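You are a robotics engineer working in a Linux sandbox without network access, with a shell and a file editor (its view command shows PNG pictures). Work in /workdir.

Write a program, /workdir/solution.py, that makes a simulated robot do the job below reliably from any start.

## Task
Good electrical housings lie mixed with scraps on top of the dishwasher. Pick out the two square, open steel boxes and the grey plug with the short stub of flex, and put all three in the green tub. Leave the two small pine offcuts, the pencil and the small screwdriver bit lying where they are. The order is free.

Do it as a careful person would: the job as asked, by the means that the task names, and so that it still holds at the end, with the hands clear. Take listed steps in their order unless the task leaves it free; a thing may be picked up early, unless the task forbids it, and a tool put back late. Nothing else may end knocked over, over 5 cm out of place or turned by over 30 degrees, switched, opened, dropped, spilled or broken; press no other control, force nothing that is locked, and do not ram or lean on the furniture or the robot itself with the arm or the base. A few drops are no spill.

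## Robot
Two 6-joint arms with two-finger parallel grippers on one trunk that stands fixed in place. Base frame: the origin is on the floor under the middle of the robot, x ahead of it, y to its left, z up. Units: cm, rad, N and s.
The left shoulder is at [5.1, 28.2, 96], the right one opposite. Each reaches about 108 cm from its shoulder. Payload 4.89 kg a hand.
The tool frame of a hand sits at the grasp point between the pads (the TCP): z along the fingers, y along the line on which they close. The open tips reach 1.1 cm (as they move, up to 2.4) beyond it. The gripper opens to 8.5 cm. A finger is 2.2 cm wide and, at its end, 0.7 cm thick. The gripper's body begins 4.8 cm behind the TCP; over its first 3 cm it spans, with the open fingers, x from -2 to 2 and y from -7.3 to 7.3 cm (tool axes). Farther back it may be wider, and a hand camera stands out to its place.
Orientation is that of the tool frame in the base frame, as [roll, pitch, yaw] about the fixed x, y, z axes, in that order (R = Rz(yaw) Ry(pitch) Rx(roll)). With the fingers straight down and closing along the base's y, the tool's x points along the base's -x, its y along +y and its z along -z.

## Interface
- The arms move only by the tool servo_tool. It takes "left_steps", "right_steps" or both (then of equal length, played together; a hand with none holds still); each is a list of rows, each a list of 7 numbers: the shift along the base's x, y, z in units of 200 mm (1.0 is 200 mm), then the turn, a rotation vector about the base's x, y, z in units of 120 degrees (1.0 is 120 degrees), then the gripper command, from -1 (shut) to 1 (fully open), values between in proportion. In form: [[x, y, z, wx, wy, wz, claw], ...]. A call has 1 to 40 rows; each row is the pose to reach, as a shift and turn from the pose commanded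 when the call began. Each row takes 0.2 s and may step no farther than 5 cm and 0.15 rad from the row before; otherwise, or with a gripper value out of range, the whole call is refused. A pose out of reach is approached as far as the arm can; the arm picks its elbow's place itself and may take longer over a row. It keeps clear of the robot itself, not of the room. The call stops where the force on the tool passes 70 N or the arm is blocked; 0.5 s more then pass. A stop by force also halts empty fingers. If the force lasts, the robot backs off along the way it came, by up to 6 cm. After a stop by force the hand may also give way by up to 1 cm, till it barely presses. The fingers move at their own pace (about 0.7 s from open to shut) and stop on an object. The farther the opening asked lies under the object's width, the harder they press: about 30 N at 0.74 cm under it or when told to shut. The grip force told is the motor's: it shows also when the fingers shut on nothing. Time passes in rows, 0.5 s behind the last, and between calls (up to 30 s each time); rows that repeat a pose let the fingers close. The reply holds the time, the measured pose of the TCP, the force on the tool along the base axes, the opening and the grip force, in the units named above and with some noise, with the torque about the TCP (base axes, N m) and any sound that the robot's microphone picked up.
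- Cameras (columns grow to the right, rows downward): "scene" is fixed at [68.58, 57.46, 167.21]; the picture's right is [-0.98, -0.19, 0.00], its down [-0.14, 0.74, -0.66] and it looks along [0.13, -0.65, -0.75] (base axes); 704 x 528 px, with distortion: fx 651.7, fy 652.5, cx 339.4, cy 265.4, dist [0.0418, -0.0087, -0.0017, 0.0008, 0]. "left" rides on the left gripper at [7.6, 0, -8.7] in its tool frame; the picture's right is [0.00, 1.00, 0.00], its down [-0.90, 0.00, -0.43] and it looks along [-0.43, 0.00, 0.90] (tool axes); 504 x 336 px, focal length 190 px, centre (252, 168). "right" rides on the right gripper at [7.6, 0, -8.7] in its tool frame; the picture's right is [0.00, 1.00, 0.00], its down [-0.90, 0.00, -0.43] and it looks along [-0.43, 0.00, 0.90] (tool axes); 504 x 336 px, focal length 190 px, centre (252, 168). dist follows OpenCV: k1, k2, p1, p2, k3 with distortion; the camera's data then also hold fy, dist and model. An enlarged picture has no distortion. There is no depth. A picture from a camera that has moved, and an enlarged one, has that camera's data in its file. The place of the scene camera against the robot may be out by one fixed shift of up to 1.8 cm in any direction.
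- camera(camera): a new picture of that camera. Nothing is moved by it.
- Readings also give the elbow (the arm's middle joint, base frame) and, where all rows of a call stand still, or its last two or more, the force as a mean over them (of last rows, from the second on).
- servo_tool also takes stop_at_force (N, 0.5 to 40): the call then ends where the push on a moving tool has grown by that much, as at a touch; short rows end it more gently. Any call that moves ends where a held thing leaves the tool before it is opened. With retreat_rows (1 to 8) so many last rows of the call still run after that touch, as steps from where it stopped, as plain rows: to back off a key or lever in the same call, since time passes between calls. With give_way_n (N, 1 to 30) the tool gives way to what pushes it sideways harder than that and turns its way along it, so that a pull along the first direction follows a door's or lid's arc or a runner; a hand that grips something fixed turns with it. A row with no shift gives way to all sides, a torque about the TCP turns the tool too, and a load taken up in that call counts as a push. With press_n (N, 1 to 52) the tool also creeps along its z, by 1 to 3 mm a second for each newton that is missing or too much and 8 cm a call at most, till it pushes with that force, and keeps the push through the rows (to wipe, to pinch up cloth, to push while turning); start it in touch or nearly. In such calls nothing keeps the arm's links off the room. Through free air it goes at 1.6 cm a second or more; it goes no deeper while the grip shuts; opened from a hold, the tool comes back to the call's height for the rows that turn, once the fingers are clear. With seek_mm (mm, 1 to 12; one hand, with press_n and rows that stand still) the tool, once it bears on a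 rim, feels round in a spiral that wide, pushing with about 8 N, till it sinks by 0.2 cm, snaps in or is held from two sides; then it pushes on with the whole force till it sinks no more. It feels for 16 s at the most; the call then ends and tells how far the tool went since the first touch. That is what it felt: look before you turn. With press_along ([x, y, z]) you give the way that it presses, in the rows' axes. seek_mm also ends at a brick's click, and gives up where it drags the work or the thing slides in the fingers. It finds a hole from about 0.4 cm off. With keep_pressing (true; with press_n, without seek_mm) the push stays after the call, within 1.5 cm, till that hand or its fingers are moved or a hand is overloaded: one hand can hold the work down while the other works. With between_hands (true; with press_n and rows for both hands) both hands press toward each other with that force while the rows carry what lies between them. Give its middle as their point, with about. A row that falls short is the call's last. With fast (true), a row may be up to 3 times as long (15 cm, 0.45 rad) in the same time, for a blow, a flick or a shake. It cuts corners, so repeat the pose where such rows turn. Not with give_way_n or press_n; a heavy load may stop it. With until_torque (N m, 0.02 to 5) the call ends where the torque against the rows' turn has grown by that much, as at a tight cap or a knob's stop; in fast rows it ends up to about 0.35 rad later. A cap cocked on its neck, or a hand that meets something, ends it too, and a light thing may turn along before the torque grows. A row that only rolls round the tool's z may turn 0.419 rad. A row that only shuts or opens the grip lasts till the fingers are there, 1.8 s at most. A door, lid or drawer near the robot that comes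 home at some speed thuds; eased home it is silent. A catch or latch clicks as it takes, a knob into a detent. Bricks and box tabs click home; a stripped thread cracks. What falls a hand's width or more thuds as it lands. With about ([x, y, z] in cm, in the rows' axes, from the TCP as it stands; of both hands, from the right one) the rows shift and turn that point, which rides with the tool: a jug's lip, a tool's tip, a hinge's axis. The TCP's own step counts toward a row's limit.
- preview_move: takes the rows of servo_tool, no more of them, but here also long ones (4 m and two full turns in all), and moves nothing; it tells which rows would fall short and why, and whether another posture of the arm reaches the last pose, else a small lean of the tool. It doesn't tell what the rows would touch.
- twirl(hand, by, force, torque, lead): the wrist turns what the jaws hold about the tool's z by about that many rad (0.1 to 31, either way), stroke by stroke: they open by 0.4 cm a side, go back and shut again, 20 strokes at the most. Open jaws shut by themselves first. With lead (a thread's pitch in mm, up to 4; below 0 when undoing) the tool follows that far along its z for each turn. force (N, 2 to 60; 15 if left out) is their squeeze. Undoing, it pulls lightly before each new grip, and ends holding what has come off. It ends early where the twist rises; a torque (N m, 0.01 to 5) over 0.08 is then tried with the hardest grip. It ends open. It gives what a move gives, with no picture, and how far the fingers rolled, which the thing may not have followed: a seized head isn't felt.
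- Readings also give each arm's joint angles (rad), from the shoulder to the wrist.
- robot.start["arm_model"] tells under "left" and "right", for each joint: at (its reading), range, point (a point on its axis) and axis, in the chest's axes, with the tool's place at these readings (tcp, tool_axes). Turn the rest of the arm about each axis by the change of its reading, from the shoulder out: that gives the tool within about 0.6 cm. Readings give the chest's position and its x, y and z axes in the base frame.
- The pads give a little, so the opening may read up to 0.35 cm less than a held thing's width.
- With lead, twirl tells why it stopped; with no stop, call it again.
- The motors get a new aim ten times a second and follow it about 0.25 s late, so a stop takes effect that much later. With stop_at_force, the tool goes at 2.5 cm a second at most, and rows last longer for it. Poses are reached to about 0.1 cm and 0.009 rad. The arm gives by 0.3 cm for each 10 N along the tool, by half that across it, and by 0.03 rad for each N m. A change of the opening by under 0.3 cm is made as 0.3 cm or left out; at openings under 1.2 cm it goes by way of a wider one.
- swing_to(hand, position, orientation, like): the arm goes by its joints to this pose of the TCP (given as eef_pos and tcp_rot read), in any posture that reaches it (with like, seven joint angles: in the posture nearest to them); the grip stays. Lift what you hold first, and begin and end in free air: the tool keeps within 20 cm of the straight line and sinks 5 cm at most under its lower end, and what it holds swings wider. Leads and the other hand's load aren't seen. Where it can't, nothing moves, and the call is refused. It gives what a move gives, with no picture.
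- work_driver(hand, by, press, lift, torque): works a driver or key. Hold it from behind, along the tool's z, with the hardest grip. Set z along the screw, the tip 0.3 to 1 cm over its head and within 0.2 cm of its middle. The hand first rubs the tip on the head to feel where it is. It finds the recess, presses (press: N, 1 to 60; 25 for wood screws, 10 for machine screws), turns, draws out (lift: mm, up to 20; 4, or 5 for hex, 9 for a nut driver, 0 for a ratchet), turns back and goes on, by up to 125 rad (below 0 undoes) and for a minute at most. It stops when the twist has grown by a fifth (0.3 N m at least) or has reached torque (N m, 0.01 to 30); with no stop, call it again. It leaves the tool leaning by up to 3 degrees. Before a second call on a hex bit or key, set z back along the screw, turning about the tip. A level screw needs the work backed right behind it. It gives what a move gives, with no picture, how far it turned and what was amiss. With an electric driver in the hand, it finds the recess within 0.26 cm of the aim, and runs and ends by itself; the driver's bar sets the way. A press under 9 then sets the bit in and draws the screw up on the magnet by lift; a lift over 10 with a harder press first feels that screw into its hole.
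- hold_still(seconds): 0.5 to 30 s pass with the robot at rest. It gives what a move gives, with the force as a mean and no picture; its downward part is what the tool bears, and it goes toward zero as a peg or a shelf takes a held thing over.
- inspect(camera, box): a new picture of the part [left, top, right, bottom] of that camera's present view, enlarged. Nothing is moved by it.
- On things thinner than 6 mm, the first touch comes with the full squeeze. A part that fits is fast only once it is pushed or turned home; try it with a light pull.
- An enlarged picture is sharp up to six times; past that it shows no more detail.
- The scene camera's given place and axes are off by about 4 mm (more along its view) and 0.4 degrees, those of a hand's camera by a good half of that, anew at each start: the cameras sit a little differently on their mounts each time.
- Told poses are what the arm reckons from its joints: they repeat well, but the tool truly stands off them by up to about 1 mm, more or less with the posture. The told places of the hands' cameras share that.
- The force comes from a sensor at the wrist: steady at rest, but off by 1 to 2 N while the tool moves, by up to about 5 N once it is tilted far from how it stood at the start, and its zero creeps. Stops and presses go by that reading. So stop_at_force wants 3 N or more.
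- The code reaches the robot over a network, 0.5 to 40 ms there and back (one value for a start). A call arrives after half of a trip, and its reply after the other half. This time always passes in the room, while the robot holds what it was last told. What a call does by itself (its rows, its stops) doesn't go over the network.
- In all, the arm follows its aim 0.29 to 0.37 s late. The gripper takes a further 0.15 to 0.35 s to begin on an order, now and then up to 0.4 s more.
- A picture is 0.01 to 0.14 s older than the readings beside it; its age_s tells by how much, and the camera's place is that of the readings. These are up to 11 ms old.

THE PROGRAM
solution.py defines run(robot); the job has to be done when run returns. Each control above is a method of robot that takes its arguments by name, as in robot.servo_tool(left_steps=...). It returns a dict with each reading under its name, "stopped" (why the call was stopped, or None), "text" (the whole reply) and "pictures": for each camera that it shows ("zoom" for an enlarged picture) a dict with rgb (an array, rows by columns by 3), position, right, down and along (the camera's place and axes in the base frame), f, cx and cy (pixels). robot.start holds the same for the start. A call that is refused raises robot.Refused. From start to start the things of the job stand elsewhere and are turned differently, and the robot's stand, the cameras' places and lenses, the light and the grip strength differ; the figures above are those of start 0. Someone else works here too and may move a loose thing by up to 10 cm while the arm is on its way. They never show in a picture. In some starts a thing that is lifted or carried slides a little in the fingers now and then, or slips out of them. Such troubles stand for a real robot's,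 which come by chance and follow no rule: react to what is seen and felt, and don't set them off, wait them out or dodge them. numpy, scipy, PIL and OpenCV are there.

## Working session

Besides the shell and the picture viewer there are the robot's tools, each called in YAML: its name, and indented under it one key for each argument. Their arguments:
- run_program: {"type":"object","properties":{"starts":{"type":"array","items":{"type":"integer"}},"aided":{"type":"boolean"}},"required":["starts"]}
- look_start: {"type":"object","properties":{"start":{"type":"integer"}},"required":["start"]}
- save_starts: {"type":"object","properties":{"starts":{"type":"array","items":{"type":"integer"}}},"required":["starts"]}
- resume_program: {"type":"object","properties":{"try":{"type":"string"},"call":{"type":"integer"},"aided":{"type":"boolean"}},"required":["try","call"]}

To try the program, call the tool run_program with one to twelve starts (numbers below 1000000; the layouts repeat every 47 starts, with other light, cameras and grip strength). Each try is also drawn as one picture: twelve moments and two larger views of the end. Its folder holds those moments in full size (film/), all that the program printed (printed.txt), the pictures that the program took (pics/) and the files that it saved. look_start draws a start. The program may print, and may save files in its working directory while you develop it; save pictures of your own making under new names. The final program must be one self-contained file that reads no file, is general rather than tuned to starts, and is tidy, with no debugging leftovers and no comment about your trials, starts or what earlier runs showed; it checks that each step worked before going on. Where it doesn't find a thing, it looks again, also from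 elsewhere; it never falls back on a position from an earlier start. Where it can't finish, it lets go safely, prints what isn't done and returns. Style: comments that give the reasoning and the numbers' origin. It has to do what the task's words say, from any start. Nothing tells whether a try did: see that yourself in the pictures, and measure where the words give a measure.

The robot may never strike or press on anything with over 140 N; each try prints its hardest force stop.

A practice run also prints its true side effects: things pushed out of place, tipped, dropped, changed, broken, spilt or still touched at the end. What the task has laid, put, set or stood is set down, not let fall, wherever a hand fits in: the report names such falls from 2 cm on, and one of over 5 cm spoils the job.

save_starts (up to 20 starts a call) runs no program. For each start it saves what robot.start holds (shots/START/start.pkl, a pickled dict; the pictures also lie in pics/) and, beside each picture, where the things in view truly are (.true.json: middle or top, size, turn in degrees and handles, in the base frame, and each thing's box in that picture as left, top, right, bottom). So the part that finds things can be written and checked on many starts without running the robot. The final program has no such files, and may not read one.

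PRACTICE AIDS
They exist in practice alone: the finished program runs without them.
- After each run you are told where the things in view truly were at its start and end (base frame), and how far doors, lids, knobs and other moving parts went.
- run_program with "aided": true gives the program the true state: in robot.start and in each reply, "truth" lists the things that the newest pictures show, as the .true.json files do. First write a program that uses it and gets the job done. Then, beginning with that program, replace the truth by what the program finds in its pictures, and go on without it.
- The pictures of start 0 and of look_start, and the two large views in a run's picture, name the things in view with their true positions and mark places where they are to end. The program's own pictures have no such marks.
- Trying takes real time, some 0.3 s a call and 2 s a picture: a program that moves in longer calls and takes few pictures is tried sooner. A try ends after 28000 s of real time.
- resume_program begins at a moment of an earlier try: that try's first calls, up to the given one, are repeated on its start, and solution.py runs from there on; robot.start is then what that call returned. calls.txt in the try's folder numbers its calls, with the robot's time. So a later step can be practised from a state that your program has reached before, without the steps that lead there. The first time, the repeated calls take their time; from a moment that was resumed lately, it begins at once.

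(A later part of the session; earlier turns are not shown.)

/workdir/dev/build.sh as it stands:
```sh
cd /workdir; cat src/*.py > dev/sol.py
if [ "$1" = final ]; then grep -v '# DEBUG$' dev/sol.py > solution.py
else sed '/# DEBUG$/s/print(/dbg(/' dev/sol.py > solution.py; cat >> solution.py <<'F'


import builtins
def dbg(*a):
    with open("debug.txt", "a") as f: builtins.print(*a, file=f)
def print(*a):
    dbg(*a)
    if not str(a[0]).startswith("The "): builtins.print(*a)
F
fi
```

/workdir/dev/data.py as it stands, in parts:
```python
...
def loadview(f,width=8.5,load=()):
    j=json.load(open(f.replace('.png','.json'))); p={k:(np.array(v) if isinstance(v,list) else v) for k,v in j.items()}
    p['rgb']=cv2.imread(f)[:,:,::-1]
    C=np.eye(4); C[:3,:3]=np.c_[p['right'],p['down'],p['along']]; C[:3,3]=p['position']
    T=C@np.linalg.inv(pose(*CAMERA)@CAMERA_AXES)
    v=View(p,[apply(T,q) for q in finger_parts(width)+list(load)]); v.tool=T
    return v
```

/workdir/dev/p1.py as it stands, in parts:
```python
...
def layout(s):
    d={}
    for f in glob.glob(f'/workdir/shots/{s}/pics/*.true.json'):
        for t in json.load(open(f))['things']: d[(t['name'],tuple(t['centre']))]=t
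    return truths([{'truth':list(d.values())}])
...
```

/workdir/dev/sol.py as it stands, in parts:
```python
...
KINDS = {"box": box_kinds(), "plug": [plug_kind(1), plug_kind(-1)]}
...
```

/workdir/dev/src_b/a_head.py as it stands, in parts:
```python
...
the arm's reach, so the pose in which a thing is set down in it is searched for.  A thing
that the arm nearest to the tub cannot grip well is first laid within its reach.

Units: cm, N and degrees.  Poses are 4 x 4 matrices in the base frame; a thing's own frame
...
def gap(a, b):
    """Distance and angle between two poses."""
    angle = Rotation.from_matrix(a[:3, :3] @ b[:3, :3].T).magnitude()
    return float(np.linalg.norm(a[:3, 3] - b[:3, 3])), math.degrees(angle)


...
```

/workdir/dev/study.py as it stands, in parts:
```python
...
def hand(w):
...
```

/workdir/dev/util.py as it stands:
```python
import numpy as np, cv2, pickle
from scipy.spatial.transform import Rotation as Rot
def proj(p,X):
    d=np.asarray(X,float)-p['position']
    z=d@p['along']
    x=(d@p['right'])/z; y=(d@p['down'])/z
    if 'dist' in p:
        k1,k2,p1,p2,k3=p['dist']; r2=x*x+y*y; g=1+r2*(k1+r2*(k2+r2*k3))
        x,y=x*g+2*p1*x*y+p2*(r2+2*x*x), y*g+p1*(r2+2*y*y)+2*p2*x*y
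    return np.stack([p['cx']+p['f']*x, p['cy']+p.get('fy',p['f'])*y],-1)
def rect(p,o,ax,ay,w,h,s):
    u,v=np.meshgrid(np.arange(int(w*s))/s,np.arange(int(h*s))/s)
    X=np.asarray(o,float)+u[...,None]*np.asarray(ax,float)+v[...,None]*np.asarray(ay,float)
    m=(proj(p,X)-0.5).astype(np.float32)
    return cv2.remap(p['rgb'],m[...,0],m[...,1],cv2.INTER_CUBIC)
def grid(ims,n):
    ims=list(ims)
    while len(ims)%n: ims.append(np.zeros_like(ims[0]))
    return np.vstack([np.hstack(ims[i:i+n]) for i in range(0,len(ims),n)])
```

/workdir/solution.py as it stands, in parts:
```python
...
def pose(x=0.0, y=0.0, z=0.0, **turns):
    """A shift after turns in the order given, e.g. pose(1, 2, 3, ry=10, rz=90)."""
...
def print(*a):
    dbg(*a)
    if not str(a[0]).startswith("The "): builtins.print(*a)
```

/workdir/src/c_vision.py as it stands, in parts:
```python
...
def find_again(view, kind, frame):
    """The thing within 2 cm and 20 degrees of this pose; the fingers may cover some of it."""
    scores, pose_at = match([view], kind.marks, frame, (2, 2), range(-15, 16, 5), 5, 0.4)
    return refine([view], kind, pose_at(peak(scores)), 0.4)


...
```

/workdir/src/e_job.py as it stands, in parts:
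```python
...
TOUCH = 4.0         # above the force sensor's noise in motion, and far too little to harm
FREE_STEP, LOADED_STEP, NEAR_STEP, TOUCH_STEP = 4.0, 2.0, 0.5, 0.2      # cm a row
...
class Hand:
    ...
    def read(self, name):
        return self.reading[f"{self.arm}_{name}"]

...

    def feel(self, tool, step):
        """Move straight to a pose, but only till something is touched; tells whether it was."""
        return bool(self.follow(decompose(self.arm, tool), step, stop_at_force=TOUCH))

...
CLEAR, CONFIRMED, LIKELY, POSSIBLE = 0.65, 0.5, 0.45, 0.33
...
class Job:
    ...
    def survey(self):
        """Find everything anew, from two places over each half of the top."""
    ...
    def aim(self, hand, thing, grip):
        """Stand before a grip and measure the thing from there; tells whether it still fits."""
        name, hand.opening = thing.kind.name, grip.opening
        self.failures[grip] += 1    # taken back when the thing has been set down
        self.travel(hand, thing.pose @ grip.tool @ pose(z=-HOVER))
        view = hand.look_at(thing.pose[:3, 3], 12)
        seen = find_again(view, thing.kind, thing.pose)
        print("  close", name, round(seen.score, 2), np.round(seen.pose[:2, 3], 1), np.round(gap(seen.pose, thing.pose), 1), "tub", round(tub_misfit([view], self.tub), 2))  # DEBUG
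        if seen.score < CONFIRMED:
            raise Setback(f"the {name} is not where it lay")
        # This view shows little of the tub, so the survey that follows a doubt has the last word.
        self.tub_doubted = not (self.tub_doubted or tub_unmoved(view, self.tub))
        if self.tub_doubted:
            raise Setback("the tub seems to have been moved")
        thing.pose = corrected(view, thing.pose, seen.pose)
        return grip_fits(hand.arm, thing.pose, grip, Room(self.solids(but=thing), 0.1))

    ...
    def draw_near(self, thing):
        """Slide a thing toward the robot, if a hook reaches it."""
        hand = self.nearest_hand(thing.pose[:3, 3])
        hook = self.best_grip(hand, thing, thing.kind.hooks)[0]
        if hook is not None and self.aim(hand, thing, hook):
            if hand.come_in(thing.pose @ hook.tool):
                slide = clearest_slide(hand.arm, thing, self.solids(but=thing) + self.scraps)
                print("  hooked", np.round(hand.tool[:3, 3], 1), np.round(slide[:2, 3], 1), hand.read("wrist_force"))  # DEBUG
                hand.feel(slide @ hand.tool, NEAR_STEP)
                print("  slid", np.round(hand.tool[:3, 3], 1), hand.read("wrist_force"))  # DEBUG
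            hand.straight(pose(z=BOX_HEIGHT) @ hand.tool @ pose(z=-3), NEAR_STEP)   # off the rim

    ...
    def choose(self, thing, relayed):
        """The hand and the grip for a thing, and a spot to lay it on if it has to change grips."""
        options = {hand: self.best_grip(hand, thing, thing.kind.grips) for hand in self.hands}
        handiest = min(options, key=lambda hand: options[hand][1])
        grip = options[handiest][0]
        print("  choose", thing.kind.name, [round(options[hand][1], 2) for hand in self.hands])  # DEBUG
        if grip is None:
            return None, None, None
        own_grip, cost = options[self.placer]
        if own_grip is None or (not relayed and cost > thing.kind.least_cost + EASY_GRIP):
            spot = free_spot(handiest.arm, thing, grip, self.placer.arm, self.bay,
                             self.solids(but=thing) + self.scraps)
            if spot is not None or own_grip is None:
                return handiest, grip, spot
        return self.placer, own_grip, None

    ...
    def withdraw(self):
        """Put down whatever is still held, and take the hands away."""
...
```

```bash
cd /workdir; cut -c1-200 $(ls -d runs/* | tail -1)/debug.txt | head -45
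```

```text
  tub [106.8  12.1] 0.05
  found [('b0', 0.83, 110, -11), ('b1', 0.75, 110, -11), ('b1', 0.35, 107, -10), ('p0', 0.87, 80, -26), ('p1', 0.57, 80, -26)]
  tub [107.   12.4] 0.03
  choose box [inf, inf]
  close box 0.89 [109.5 -10.7] [0.7 0. ] tub 0.03
  hooked [107.3 -11.2  86.4] [-6.7 -2. ] [1.6, -0.8, 0.2]
  slid [104.  -12.1  86.4] [1.7, -0.8, -0.1]
Looking again, as no hand could grip the box where it lay.
  tub [106.9  12.1] 0.05
  found [('b0', 0.84, 107, -12), ('b1', 0.78, 107, -12), ('b2', 0.33, 104, -10), ('b2', 0.3, 103, -13), ('p0', 0.87, 80, -26), ('p1', 0.52, 80, -26)]
  choose box [np.float64(3.01), inf]
  close box 0.91 [106.7 -11.4] [0.4 3. ] tub 0.0
  shut 0.28 35.7 [2.6, -0.9, 0.0]
  laid [84.7 11.7] -0.0 [2.2, -0.5, 0.6]
  choose box [np.float64(1.04), np.float64(0.03)]
  close box 0.88 [84.8 11.8] [0.1 1. ] tub 0.01
  shut 0.28 36.2 [-0.2, 0.4, 0.4]
  entry 0.02
  in tub lowest 5.3 short -0.0 False [103.  10.  94. -15. -32.   6.] [-1.5, -0.3, -2.4]
  tub [107.   12.3] 0.03
The box is in the tub.
  choose plug [np.float64(0.0), np.float64(2.02)]
  close plug 0.92 [ 79.8 -26.3] [0.2 0. ] tub 0.0
  shut 5.0 40.5 [1.5, -0.2, 0.6]
  laid [79.  -8.4] 0.01 [1.4, 0.1, 0.5]
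  choose plug [np.float64(0.03), np.float64(0.01)]
  close plug 0.9 [79.2 -8.8] [0.5 2. ] tub 0.0
  shut 5.04 40.3 [-0.2, 0.4, 0.4]
  entry 0.13
  in tub lowest 11.9 short -0.0 False [ 103.   13.   98.   -9.  -35. -118.] [-1.6, -0.1, -2.1]
  tub [107.1  12.3] 0.02
The plug is in the tub.
  tub [106.8  12.1] 0.05
  found []
  found []
  found []
  found []
  found []
  found [('b1', 0.35, 67, -30), ('b2', 0.5, 68, -28)]
  found []
  found []
  found []
  found []
  found []
  found [('b1', 0.38, 67, -30), ('b2', 0.52, 67, -28)]
```

```bash
cd /workdir; python - <<'E'
def sub(f,a,b):
    s=open(f).read(); assert s.count(a)==1,(f,a,s.count(a)); open(f,'w').write(s.replace(a,b))
E='src/e_job.py'
sub(E,'def feel(self, tool, step):','def feel(self, tool, step, force=TOUCH):')
sub(E,'step, stop_at_force=TOUCH))','step, stop_at_force=force))')
sub(E,'hand.feel(slide @ hand.tool, NEAR_STEP)\n','hand.feel(slide @ hand.tool, NEAR_STEP, 2 * TOUCH)  # friction alone feels like a touch\n')
E
grep -n "friction alone" src/e_job.py | awk '{print length}'
python - <<'E'
f='/workdir/src/e_job.py'; s=open(f).read()
s=s.replace('2 * TOUCH)  # friction alone feels like a touch\n','2 * TOUCH)  # allows for the friction\n'); open(f,'w').write(s)
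E
bash dev/build.sh; cat > dev/x5.py <<'E'


def run(robot):
    job = Job(robot)
    try:
        job.survey()
        box = max((t for t in job.things if t.kind.name == "box"), key=lambda t: t.pose[0, 3])
        print("before", np.round(box.pose[:2, 3], 1), len(job.scraps))
        job.draw_near(box)
    except Setback as e:
        print("setback", e)
    job.withdraw()
E
cat dev/x5.py >> solution.py
```

```text
107
```

run_program:
  starts: [16,38,41,2,12,32,17,0]
  aided: true

```text
start 16: the program ran to its end; ended at 51 s after 19 calls; force stops 0; side effects: none; picture: runs/041_start16/film.png
truly, at the start (base frame, cm): single steel back box middle [74.5, 21.2, 82.9], turned 53.0 degrees; green tub middle [100.0, 17.0, 88.4], turned 0.0 degrees; single steel back box middle [106.5, -8.3, 82.9], turned -74.0 degrees; plug with a flex stub middle [73.1, -20.5, 82.4], turned 92.0 degrees
truly, at the end (base frame, cm): single steel back box middle [74.5, 21.2, 82.9], turned 53.0 degrees; green tub middle [100.0, 17.0, 88.4], turned 0.0 degrees; single steel back box middle [100.3, -10.3, 82.9], turned -73.0 degrees; plug with a flex stub middle [73.1, -20.5, 82.4], turned 92.0 degrees
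before [106.4  -8.6] 6

start 38: the program ran to its end; ended at 39 s after 15 calls; force stops 0; side effects: none; picture: runs/041_start38/film.png
truly, at the start (base frame, cm): single steel back box middle [75.2, 21.4, 82.9], turned -72.0 degrees; green tub middle [95.4, 16.9, 88.4], turned 169.0 degrees; single steel back box middle [101.0, -25.6, 82.9], turned 99.0 degrees; plug with a flex stub middle [79.5, -26.6, 82.4], turned -100.0 degrees
truly, at the end (base frame, cm): single steel back box middle [75.2, 21.4, 82.9], turned -72.0 degrees; green tub middle [95.4, 16.9, 88.4], turned 169.0 degrees; single steel back box middle [101.0, -25.6, 82.9], turned 99.0 degrees; plug with a flex stub middle [79.5, -26.6, 82.4], turned -100.0 degrees
truly, parts that move: top peninsula drawer slides from 0 (shut) to 400 (open) mm: 0 at the start, 0 to 0 on the way, 0 at the end
before [100.8 -25.4] 6
setback the box is not where it lay

start 41: the program ran to its end; ended at 37 s after 15 calls; force stops 0; side effects: none; picture: runs/041_start41/film.png
truly, at the start (base frame, cm): single steel back box middle [79.4, 10.9, 82.9], turned 150.0 degrees; green tub middle [100.5, 19.3, 88.4], turned -11.0 degrees; single steel back box middle [99.5, -14.8, 82.9], turned 171.0 degrees; plug with a flex stub middle [75.7, -19.0, 82.4], turned 108.0 degrees
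truly, at the end (base frame, cm): single steel back box middle [79.4, 10.9, 82.9], turned 150.0 degrees; green tub middle [100.5, 19.3, 88.4], turned -11.0 degrees; single steel back box middle [99.5, -14.8, 82.9], turned 171.0 degrees; plug with a flex stub middle [75.7, -19.0, 82.4], turned 108.0 degrees
truly, parts that move: built-in dishwasher start button slides from 0 (shut) to 2 (open) mm: -0 at the start, -0 to -0 on the way, -0 at the end; top peninsula drawer slides from 0 (shut) to 400 (open) mm: 0 at the start, 0 to 0 on the way, 0 at the end
before [ 99.4 -14.8] 7
setback the box is not where it lay

start 2: the program ran to its end; ended at 52 s after 19 calls; force stops 0; side effects: none; picture: runs/041_start2/film.png
truly, at the start (base frame, cm): single steel back box middle [78.2, 21.2, 82.9], turned 21.0 degrees; green tub middle [99.7, 15.9, 88.4], turned 29.0 degrees; single steel back box middle [99.2, -13.2, 82.9], turned -13.0 degrees; plug with a flex stub middle [71.4, -12.3, 82.4], turned -147.0 degrees
truly, at the end (base frame, cm): single steel back box middle [78.2, 21.2, 82.9], turned 21.0 degrees; green tub middle [99.7, 15.9, 88.4], turned 29.0 degrees; single steel back box middle [95.7, -21.1, 82.9], turned -9.0 degrees; plug with a flex stub middle [71.4, -12.3, 82.4], turned -147.0 degrees
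truly, parts that move: built-in dishwasher program dial turns from 0 (shut) to 240 (open) degrees: 0 at the start, 0 to 0 on the way, 0 at the end
before [ 99.5 -13.2] 6

start 12: the program ran to its end; ended at 51 s after 19 calls; force stops 0; side effects: none; picture: runs/041_start12/film.png
truly, at the start (base frame, cm): single steel back box middle [83.9, 12.7, 82.9], turned 83.0 degrees; green tub middle [105.6, 17.1, 88.4], turned 15.0 degrees; single steel back box middle [97.0, -17.9, 82.9], turned -22.0 degrees; plug with a flex stub middle [80.7, -17.4, 82.4], turned 69.0 degrees
truly, at the end (base frame, cm): single steel back box middle [83.9, 12.7, 82.9], turned 83.0 degrees; green tub middle [105.6, 17.1, 88.4], turned 15.0 degrees; single steel back box middle [92.5, -18.9, 82.9], turned -28.0 degrees; plug with a flex stub middle [80.7, -17.4, 82.4], turned 69.0 degrees
truly, parts that move: top peninsula drawer slides from 0 (shut) to 400 (open) mm: 0 at the start, 0 to 0 on the way, 0 at the end; built-in dishwasher program dial turns from 0 (shut) to 240 (open) degrees: 0 at the start, 0 to 0 on the way, 0 at the end
before [ 97.9 -18.6] 12

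start 32: the program ran to its end; ended at 50 s after 19 calls; force stops 0; side effects: none; picture: runs/041_start32/film.png
truly, at the start (base frame, cm): single steel back box middle [78.6, 21.4, 82.9], turned 46.0 degrees; green tub middle [97.1, 20.7, 88.4], turned -101.0 degrees; single steel back box middle [95.0, -12.5, 82.9], turned -86.0 degrees; plug with a flex stub middle [82.9, -10.0, 82.4], turned 130.0 degrees; pine offcut middle [74.7, 7.1, 81.9], turned 62.0 degrees
truly, at the end (base frame, cm): single steel back box middle [78.6, 21.4, 82.9], turned 46.0 degrees; green tub middle [97.1, 20.7, 88.4], turned -101.0 degrees; single steel back box middle [90.1, -15.3, 82.9], turned -81.0 degrees; plug with a flex stub middle [82.9, -10.0, 82.4], turned 130.0 degrees
truly, parts that move: built-in dishwasher program dial turns from 0 (shut) to 240 (open) degrees: 0 at the start, 0 to 0 on the way, 0 at the end; top peninsula drawer slides from 0 (shut) to 400 (open) mm: 0 at the start, 0 to 0 on the way, 0 at the end
before [ 95.2 -12.6] 7

start 17: the program ran to its end; ended at 52 s after 19 calls; force stops 0; side effects: none; picture: runs/041_start17/film.png
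truly, at the start (base frame, cm): single steel back box middle [77.4, 16.7, 82.9], turned 82.0 degrees; green tub middle [101.6, 17.1, 88.4], turned -178.0 degrees; single steel back box middle [96.2, -16.2, 82.9], turned 164.0 degrees; plug with a flex stub middle [83.5, -16.8, 82.4], turned 34.0 degrees
truly, at the end (base frame, cm): single steel back box middle [77.4, 16.7, 82.9], turned 82.0 degrees; green tub middle [101.6, 17.1, 88.4], turned -178.0 degrees; single steel back box middle [93.1, -19.6, 82.9], turned 180.0 degrees; plug with a flex stub middle [83.5, -16.8, 82.4], turned 34.0 degrees
truly, parts that move: built-in dishwasher program dial turns from 0 (shut) to 240 (open) degrees: 0 at the start, 0 to 0 on the way, 0 at the end; top peninsula drawer slides from 0 (shut) to 400 (open) mm: 0 at the start, 0 to 0 on the way, 0 at the end
before [ 96.3 -16.1] 4

start 0: the program ran to its end; ended at 48 s after 19 calls; force stops 0; side effects: none; picture: runs/041_start0/film.png
truly, at the start (base frame, cm): single steel back box middle [85.0, 13.4, 82.9], turned 98.0 degrees; green tub middle [102.1, 16.9, 88.4], turned -7.0 degrees; single steel back box middle [93.4, -11.8, 82.9], turned 93.0 degrees; plug with a flex stub middle [81.3, -15.1, 82.4], turned 146.0 degrees
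truly, at the end (base frame, cm): single steel back box middle [85.0, 13.4, 82.9], turned 98.0 degrees; green tub middle [102.1, 16.9, 88.4], turned -7.0 degrees; single steel back box middle [90.2, -15.3, 82.9], turned 100.0 degrees; plug with a flex stub middle [81.3, -15.1, 82.4], turned 146.0 degrees
truly, parts that move: built-in dishwasher program dial turns from 0 (shut) to 240 (open) degrees: 0 at the start, 0 to 0 on the way, 0 at the end; top peninsula drawer slides from 0 (shut) to 400 (open) mm: 0 at the start, 0 to 0 on the way, 0 at the end
before [ 93.4 -11.8] 8
```

```bash
cd /workdir; for d in runs/041_*; do echo $d; grep -v "found\|  tub" $d/debug.txt | cut -c1-200; done; bash dev/build.sh final
```

```text
runs/041_start0
before [ 93.4 -11.8] 8
  close box 0.86 [ 93.  -12.1] [0.6 2. ] tub 0.03
  hooked [ 90.7 -12.7  86.4] [-3.6 -6. ] [-0.7, 2.5, -3.0]
  slid [ 87.1 -18.7  86.4] [0.4, 2.8, -2.5]
runs/041_start12
before [ 97.9 -18.6] 12
  close box 0.6 [ 97.  -17.9] [1.2 2. ] tub 0.07
  hooked [ 94.9 -18.3  86.5] [-6.8 -1.8] [1.3, 0.5, -0.8]
  slid [ 88.1 -20.   86.5] [1.5, 0.8, 0.4]
runs/041_start16
before [106.4  -8.6] 6
  close box 0.88 [106.1  -8.4] [0.4 0. ] tub 0.06
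  hooked [103.6  -9.2  86.4] [-6.6 -2.2] [-1.6, 4.7, 0.0]
  slid [ 96.9 -11.4  86.4] [-0.9, 6.4, 1.6]
runs/041_start17
before [ 96.3 -16.1] 4
  close box 0.64 [ 96.2 -16.3] [0.2 1. ] tub 0.01
  hooked [ 93.4 -16.5  86.4] [-3.9 -5.8] [0.2, -0.9, 0.8]
  slid [ 89.4 -22.3  86.4] [0.5, 0.5, 2.0]
runs/041_start2
before [ 99.5 -13.2] 6
  close box 0.53 [ 99.4 -12.8] [0.4 1. ] tub 0.07
  hooked [ 96.6 -13.1  86.3] [-6.7 -2.1] [-0.3, 1.6, -2.5]
  slid [ 89.9 -15.2  86.4] [-0.1, 2.5, -2.0]
runs/041_start32
before [ 95.2 -12.6] 7
  close box 0.9 [ 95.  -12.4] [0.3 1. ] tub 0.1
  hooked [ 92.2 -13.1  86.4] [-5.5 -4.3] [-2.5, -0.5, -1.8]
  slid [ 86.8 -17.4  86.5] [-1.0, 1.2, 0.8]
runs/041_start38
before [100.8 -25.4] 6
  close box 0.49 [100.7 -25.4] [0.1 0. ] tub 0.0
setback the box is not where it lay
runs/041_start41
before [ 99.4 -14.8] 7
  close box 0.5 [ 99.3 -14.9] [0.1 1. ] tub 0.07
setback the box is not where it lay
```

```bash
cd /workdir/dev; python - <<'E'
from p1 import *
from util import grid
ims=[]
for s in (38,41,2,17,12,16):
    f=sorted(glob.glob(f'/workdir/runs/041_start{s}/pics/*_zoom.png'))[-1]; im=cv2.imread(f); cv2.putText(im,str(s),(4,16),0,.6,(0,255,255),2); ims.append(im)
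    b=max(layout(s)['box'],key=lambda b:b[0,3]); v=loadview(f,0); print(s,[round(find_again(v,k,b).score,2) for k in KINDS['box'][:2]])
cv2.imwrite('v.png',grid(ims,3))
E
cat ../runs/041_start2/calls.txt | tr '\n' ';'
```

```text
38 [0.49, 0.43]
41 [0.49, 0.85]
2 [0.55, 0.88]
17 [0.63, 0.81]
12 [0.6, 0.83]
16 [0.87, 0.85]
1 2.5 s servo_tool;2 5.0 s servo_tool;3 5.0 s inspect;4 6.9 s servo_tool;5 7.0 s inspect;6 10.7 s servo_tool;7 13.5 s servo_tool;8 13.6 s inspect;9 15.5 s servo_tool;10 15.5 s inspect;11 31.0 s servo_tool;12 34.9 s servo_tool;13 34.9 s inspect;14 36.5 s servo_tool;15 40.0 s servo_tool;16 43.8 s servo_tool;17 47.1 s servo_tool;18 51.0 s servo_tool;19 52.1 s servo_tool;
```

View /workdir/dev/v.png

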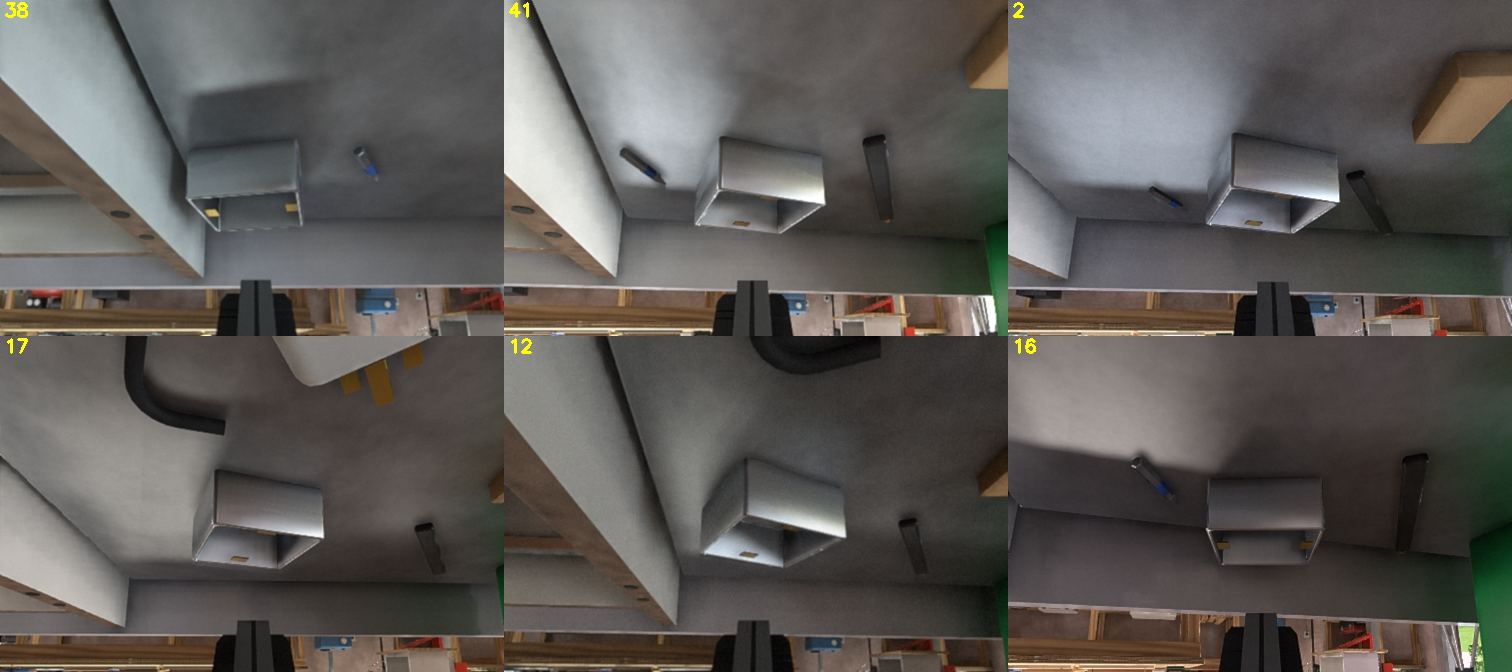

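View /workdir/runs/041_start2/film.png

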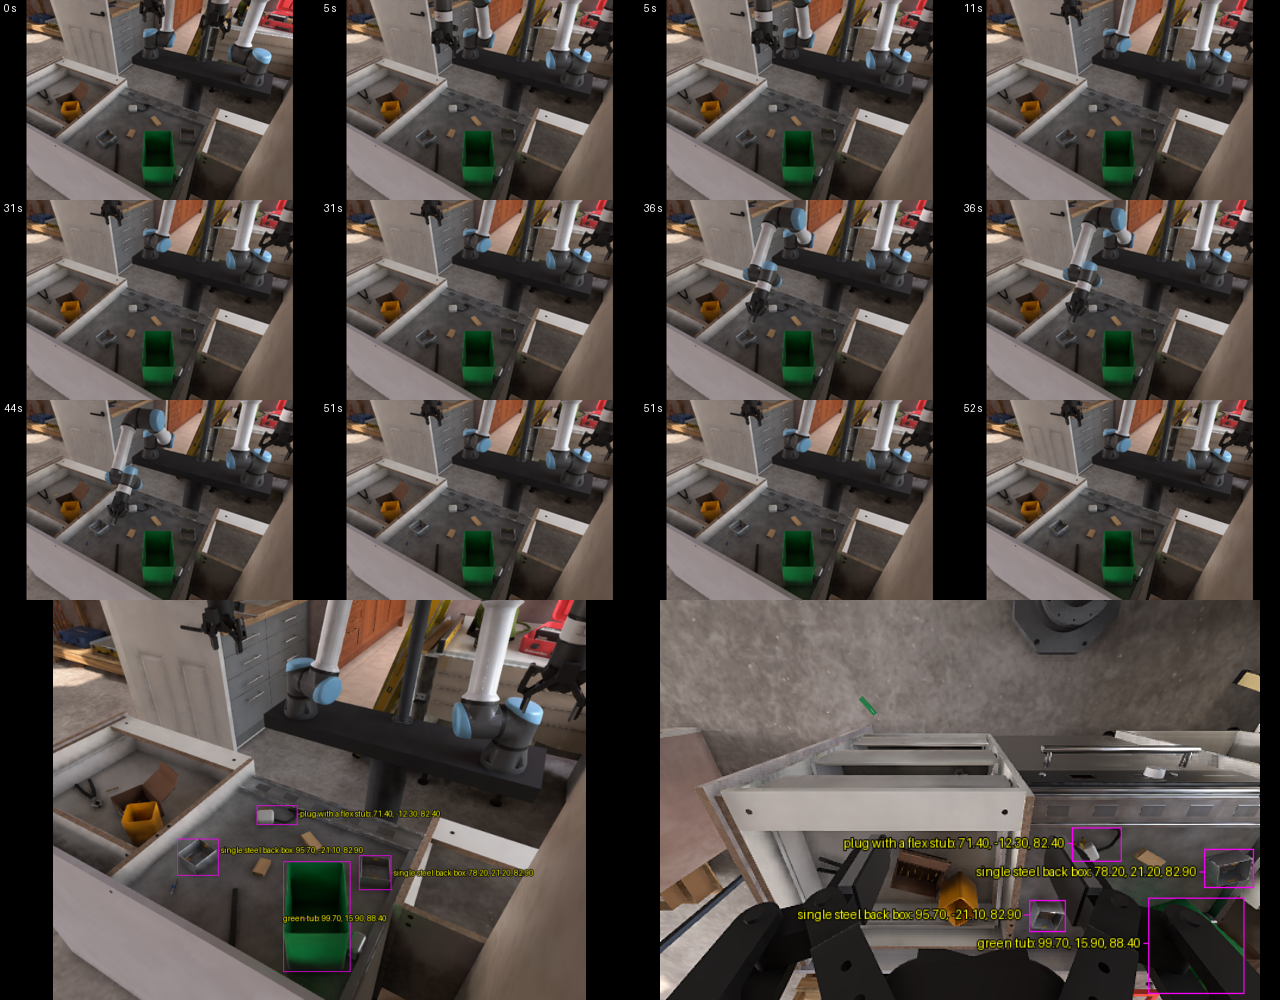

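```bash
cd /workdir; python - <<'E'
def sub(f,a,b):
    s=open(f).read(); assert s.count(a)==1,(f,a,s.count(a)); open(f,'w').write(s.replace(a,b))
E='src/e_job.py'
sub(E,'''        if seen.score < CONFIRMED:
''','''        # A slanting view hides some marks, so less is asked of a match just where the thing lay.
        if seen.score < (POSSIBLE if gap(seen.pose, thing.pose)[0] < 1 else CONFIRMED):
''')
sub(E,'''        """The hand and the grip for a thing, and a spot to lay it on if it has to change grips."""
''','''        """The hand and the grip for a thing, if any, and a spot to lay it on to change grips."""
''')
sub('src/a_head.py','''that the arm nearest to the tub cannot grip well is first laid within its reach.
''','''that the arm nearest to the tub cannot grip well is first laid within its reach, and a box
beyond every grip is slid closer.
''')
E
bash dev/build.sh final; grep -n -i "debug\|dbg" solution.py; awk 'length>100' solution.py; python -B -c "import solution; print('ok')"; python -m pyflakes solution.py 2>/dev/null; diff dev/final_b.py solution.py; cp solution.py dev/final_c.py; cd dev; export OMP_NUM_THREADS=1; (timeout 500 python dry.py $(seq 20 2 46) > n0.txt 2>&1 & timeout 500 python dry.py $(seq 21 2 45) > n1.txt 2>&1; wait); cat n0.txt n1.txt | cut -c1-150
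```

```text
ok
7c7,8
< that the arm nearest to the tub cannot grip well is first laid within its reach.
---
> that the arm nearest to the tub cannot grip well is first laid within its reach, and a box
> beyond every grip is slid closer.
183a185
>     hooks: list = ()    # where the shut fingers can catch it to slide it along
251c253,257
<     return [Kind("box", rim + lugs, 180, solid, pinches + spans),
---
>     # Shut fingers dipped just behind the rim need not line up with the walls, so they can lean
>     # straight along the arm, and reach up to 4 cm further than a grip.
>     hooks = [hook for heading, (x, y, _) in zip(range(0, 360, 10), ring(1.0, 0, 10))
>              for hook in grips_at([(x, y)], BOX_HEIGHT - 0.5, heading, 0, 0, 0.0, (50, 55))]
>     return [Kind("box", rim + lugs, 180, solid, pinches + spans, hooks),
293a300
> CAMERA_ERROR = 0.4  # of a hand camera's place, its axes and the arm together, at 25 cm
420a428,437
> def corrected(view, before, seen):
>     """A pose as seen anew, less the change of distance that the view's own error can explain.
> 
>     A leaning hand sees the top at a slant, which turns a small error into a large distance.
>     """
>     *level, down = before[:3, 3] - view.picture["position"]
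>     away, doubt = level / np.linalg.norm(level), CAMERA_ERROR * np.linalg.norm(level) / -down
>     return pose(*away * np.clip((before - seen)[:2, 3] @ away, -doubt, doubt)) @ seen
> 
> 
530a548
> SLIDE = 7.0         # what a hook reaches beyond a grip, and 3 cm for its play in the box
748a767,776
> 
> def clearest_slide(arm, thing, solids):
>     """A shift toward an arm's base, within 40 degrees, along which a thing meets the least."""
>     x, y = BASE[arm] - thing.pose[:2, 3]
>     room, underside = Room(solids, 1.0), thing.kind.parts[0] * [1, 1, 0] + [0, 0, 0.1]
>     ways = [np.array([pose(*SLIDE * part * np.array([math.cos(heading), math.sin(heading)]))
>                       for part in np.linspace(0.1, 1, 10)])
>             for heading in math.atan2(y, x) + np.radians([0, -20, 20, -40, 40])]
>     return min(ways, key=lambda way: (room.lift(way @ thing.pose, underside) > 0).sum())[-1]
> 
754a783
> DEPTH_SLACK = 0.7   # fingers that stop this short still have over a centimetre of the thing
825c854
<     def feel(self, tool, step):
---
>     def feel(self, tool, step, force=TOUCH):
827c856,862
<         return bool(self.follow(decompose(self.arm, tool), step, stop_at_force=TOUCH))
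---
>         return bool(self.follow(decompose(self.arm, tool), step, stop_at_force=force))
> 
>     def come_in(self, tool):
>         """Move along the fingers to a pose, the last part by feel; tells whether it got there."""
>         self.straight(tool @ pose(z=-6), LOADED_STEP)
>         self.feel(tool, NEAR_STEP)
>         return gap(self.tool, tool)[0] < DEPTH_SLACK
867d901
< DEPTH_SLACK = 0.7   # fingers that stop this short still have over a centimetre of the thing
1021c1055
<     def best_grip(self, hand, thing):
---
>     def best_grip(self, hand, thing, grips):
1028c1062
<         for grip in thing.kind.grips:
---
>         for grip in grips:
1036,1037c1070,1071
<     def pick(self, hand, thing, grip):
<         """Grip a thing and lift it off; False if from close by the grip proves not to fit."""
---
>     def aim(self, hand, thing, grip):
>         """Stand before a grip and measure the thing from there; tells whether it still fits."""
1043c1077,1078
<         if seen.score < CONFIRMED:
---
>         # A slanting view hides some marks, so less is asked of a match just where the thing lay.
>         if seen.score < (POSSIBLE if gap(seen.pose, thing.pose)[0] < 1 else CONFIRMED):
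1049,1054c1084,1089
<         thing.pose = seen.pose
<         if not grip_fits(hand.arm, thing.pose, grip, Room(self.solids(but=thing), 0.1)):
<             return False
<         goal = thing.pose @ grip.tool
<         hand.straight(goal @ pose(z=-6), LOADED_STEP)
<         hand.feel(goal, NEAR_STEP)
---
>         thing.pose = corrected(view, thing.pose, seen.pose)
>         return grip_fits(hand.arm, thing.pose, grip, Room(self.solids(but=thing), 0.1))
> 
>     def pick(self, hand, thing, grip):
>         """Grip a thing that the hand is aimed at, and lift it off."""
>         name, goal = thing.kind.name, thing.pose @ grip.tool
1056c1091
<         if gap(hand.tool, goal)[0] < DEPTH_SLACK:
---
>         if hand.come_in(goal):
1065c1100
<                 return True
---
>                 return
1070a1106,1115
>     def draw_near(self, thing):
>         """Slide a thing toward the robot, if a hook reaches it."""
>         hand = self.nearest_hand(thing.pose[:3, 3])
>         hook = self.best_grip(hand, thing, thing.kind.hooks)[0]
>         if hook is not None and self.aim(hand, thing, hook):
>             if hand.come_in(thing.pose @ hook.tool):
>                 slide = clearest_slide(hand.arm, thing, self.solids(but=thing) + self.scraps)
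>                 hand.feel(slide @ hand.tool, NEAR_STEP, 2 * TOUCH)  # allows for the friction
>             hand.straight(pose(z=BOX_HEIGHT) @ hand.tool @ pose(z=-3), NEAR_STEP)   # off the rim
> 
1117,1118c1162,1163
<         """The hand and the grip for a thing, and a spot to lay it on if it has to change grips."""
<         options = {hand: self.best_grip(hand, thing) for hand in self.hands}
---
>         """The hand and the grip for a thing, if any, and a spot to lay it on to change grips."""
>         options = {hand: self.best_grip(hand, thing, thing.kind.grips) for hand in self.hands}
1122c1167
<             raise Setback(f"no hand can grip the {thing.kind.name}")
---
>             return None, None, None
1135a1181,1183
>             if grip is None:
>                 self.draw_near(thing)
>                 raise Setback(f"no hand could grip the {name} where it lay")
1137c1185
<             if not self.pick(hand, thing, grip):
---
>             if not self.aim(hand, thing, grip):
1138a1187
>             self.pick(hand, thing, grip)
ok   20 tub 95,17  l0.0 [b -0.0] l1.0 [b 1.3] l0.0 [p 3.5]  5s
ok   22 tub 90,16  l0.0 [b -0.0] r0.0 l0.0 [b 1.5] r2.0 l0.0 [p 3.5]  7s
ok   24 tub 103,21  l0.0 [b -0.0] l1.0 [b 3.4] l0.5 [p 3.4]  6s
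ok   26 tub 92,12  l1.0 [b -0.0] r0.5 l0.0 [b 3.5] l1.0 [p 3.5]  6s
ok   28 tub 92,14  l1.0 [b -0.0] r0.5 l0.0 [b 3.5] l1.5 [p 3.5]  7s
ok   30 tub 95,13  l0.0 [b -0.0] l1.5 [b 3.5] l0.5 [p 3.5]  6s
ok   32 tub 97,21  l0.0 [b 0.2] r1.0 l0.0 [b 2.5] l0.5 [p 3.5]  8s
ok   34 tub 100,15  l0.0 [b -0.0] l1.5 [b 2.4] l0.5 [p 3.5]  6s
ok   36 tub 92,5  l0.0 [b 0.0] r0.0 l0.0 [b 3.4] l1.5 [p 3.4]  7s
ok   38 tub 95,17  l0.0 [b -0.0] r2.0 l0.0 [b 3.5] r0.0 l0.0 [p 3.5]  8s
ok   40 tub 107,12  l0.0 [b 6.4] r2.0 l0.0 [b 5.3] r0.0 l0.0 [p 10.1]  9s
ok   42 tub 88,16  l0.0 [b 0.0] l0.5 [b 2.7] r2.0 l0.0 [p 3.5]  7s
ok   44 tub 102,7  l0.5 [b 6.3] r0.0 l0.0 [b 5.2] l1.5 [p 7.0]  8s
ok   46 tub 90,19  l0.5 [b 0.0] l1.5 [b 3.5] l0.0 [p 3.3]  5s
ok   21 tub 95,17  l0.0 [b -0.0] r0.0 l0.0 [b 3.5] l0.5 [p 3.5]  6s
ok   23 tub 92,15  l0.0 [b 0.0] l1.5 [b 3.3] l1.0 [p 3.5]  5s
ok   25 tub 105,18  l0.0 [b 3.9] l0.0 [b 5.3] l0.0 [p 6.3]  6s
ok   27 tub 100,10  l0.0 [b 3.8] r0.5 l0.0 [b 2.2] r3.5 l0.0 [p 3.5] [('hit', 0.1, -17.6, [83.0, 1.0, 84.0]), ('hit', 0.1, -17.6, [83.0, 1.0, 84.0]), 
ok   29 tub 88,23  l0.0 [b 0.0] l1.0 [b 2.5] l0.0 [p 3.5]  6s
ok   31 tub 90,20  l0.0 [b -0.0] l1.5 [b 3.5] l0.5 [p 3.1]  7s
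ok   33 tub 102,12  l0.0 [b -0.0] l0.0 [b 3.5] l1.0 [p 3.5]  6s
ok   35 tub 102,4  l0.0 [b 5.3] l0.5 [b 2.1] r0.0 l0.0 [p 5.9]  7s
ok   37 tub 92,20  l0.0 [b -0.0] l0.0 [b 1.8] l0.5 [p 3.4]  6s
ok   39 tub 88,12  l0.0 [b 0.0] r0.0 l0.0 [b 2.5] l0.5 [p 3.5]  7s
ok   41 tub 100,19  l0.0 [b 0.0] r1.0 l0.0 [b 1.1] l0.5 [p 3.5]  8s
ok   43 tub 95,11  l0.0 [b 0.0] l1.5 [b 3.5] r0.0 l0.0 [p 3.5]  7s
ok   45 tub 98,17  l0.0 [b -0.0] l1.0 [b 3.5] r3.5 l0.0 [p 3.5] [('hit', 0.1, -17.6, [76.0, -2.0, 84.0]), ('hit', 0.1, -17.6, [76.0, -2.0, 84.0]), ('h
```

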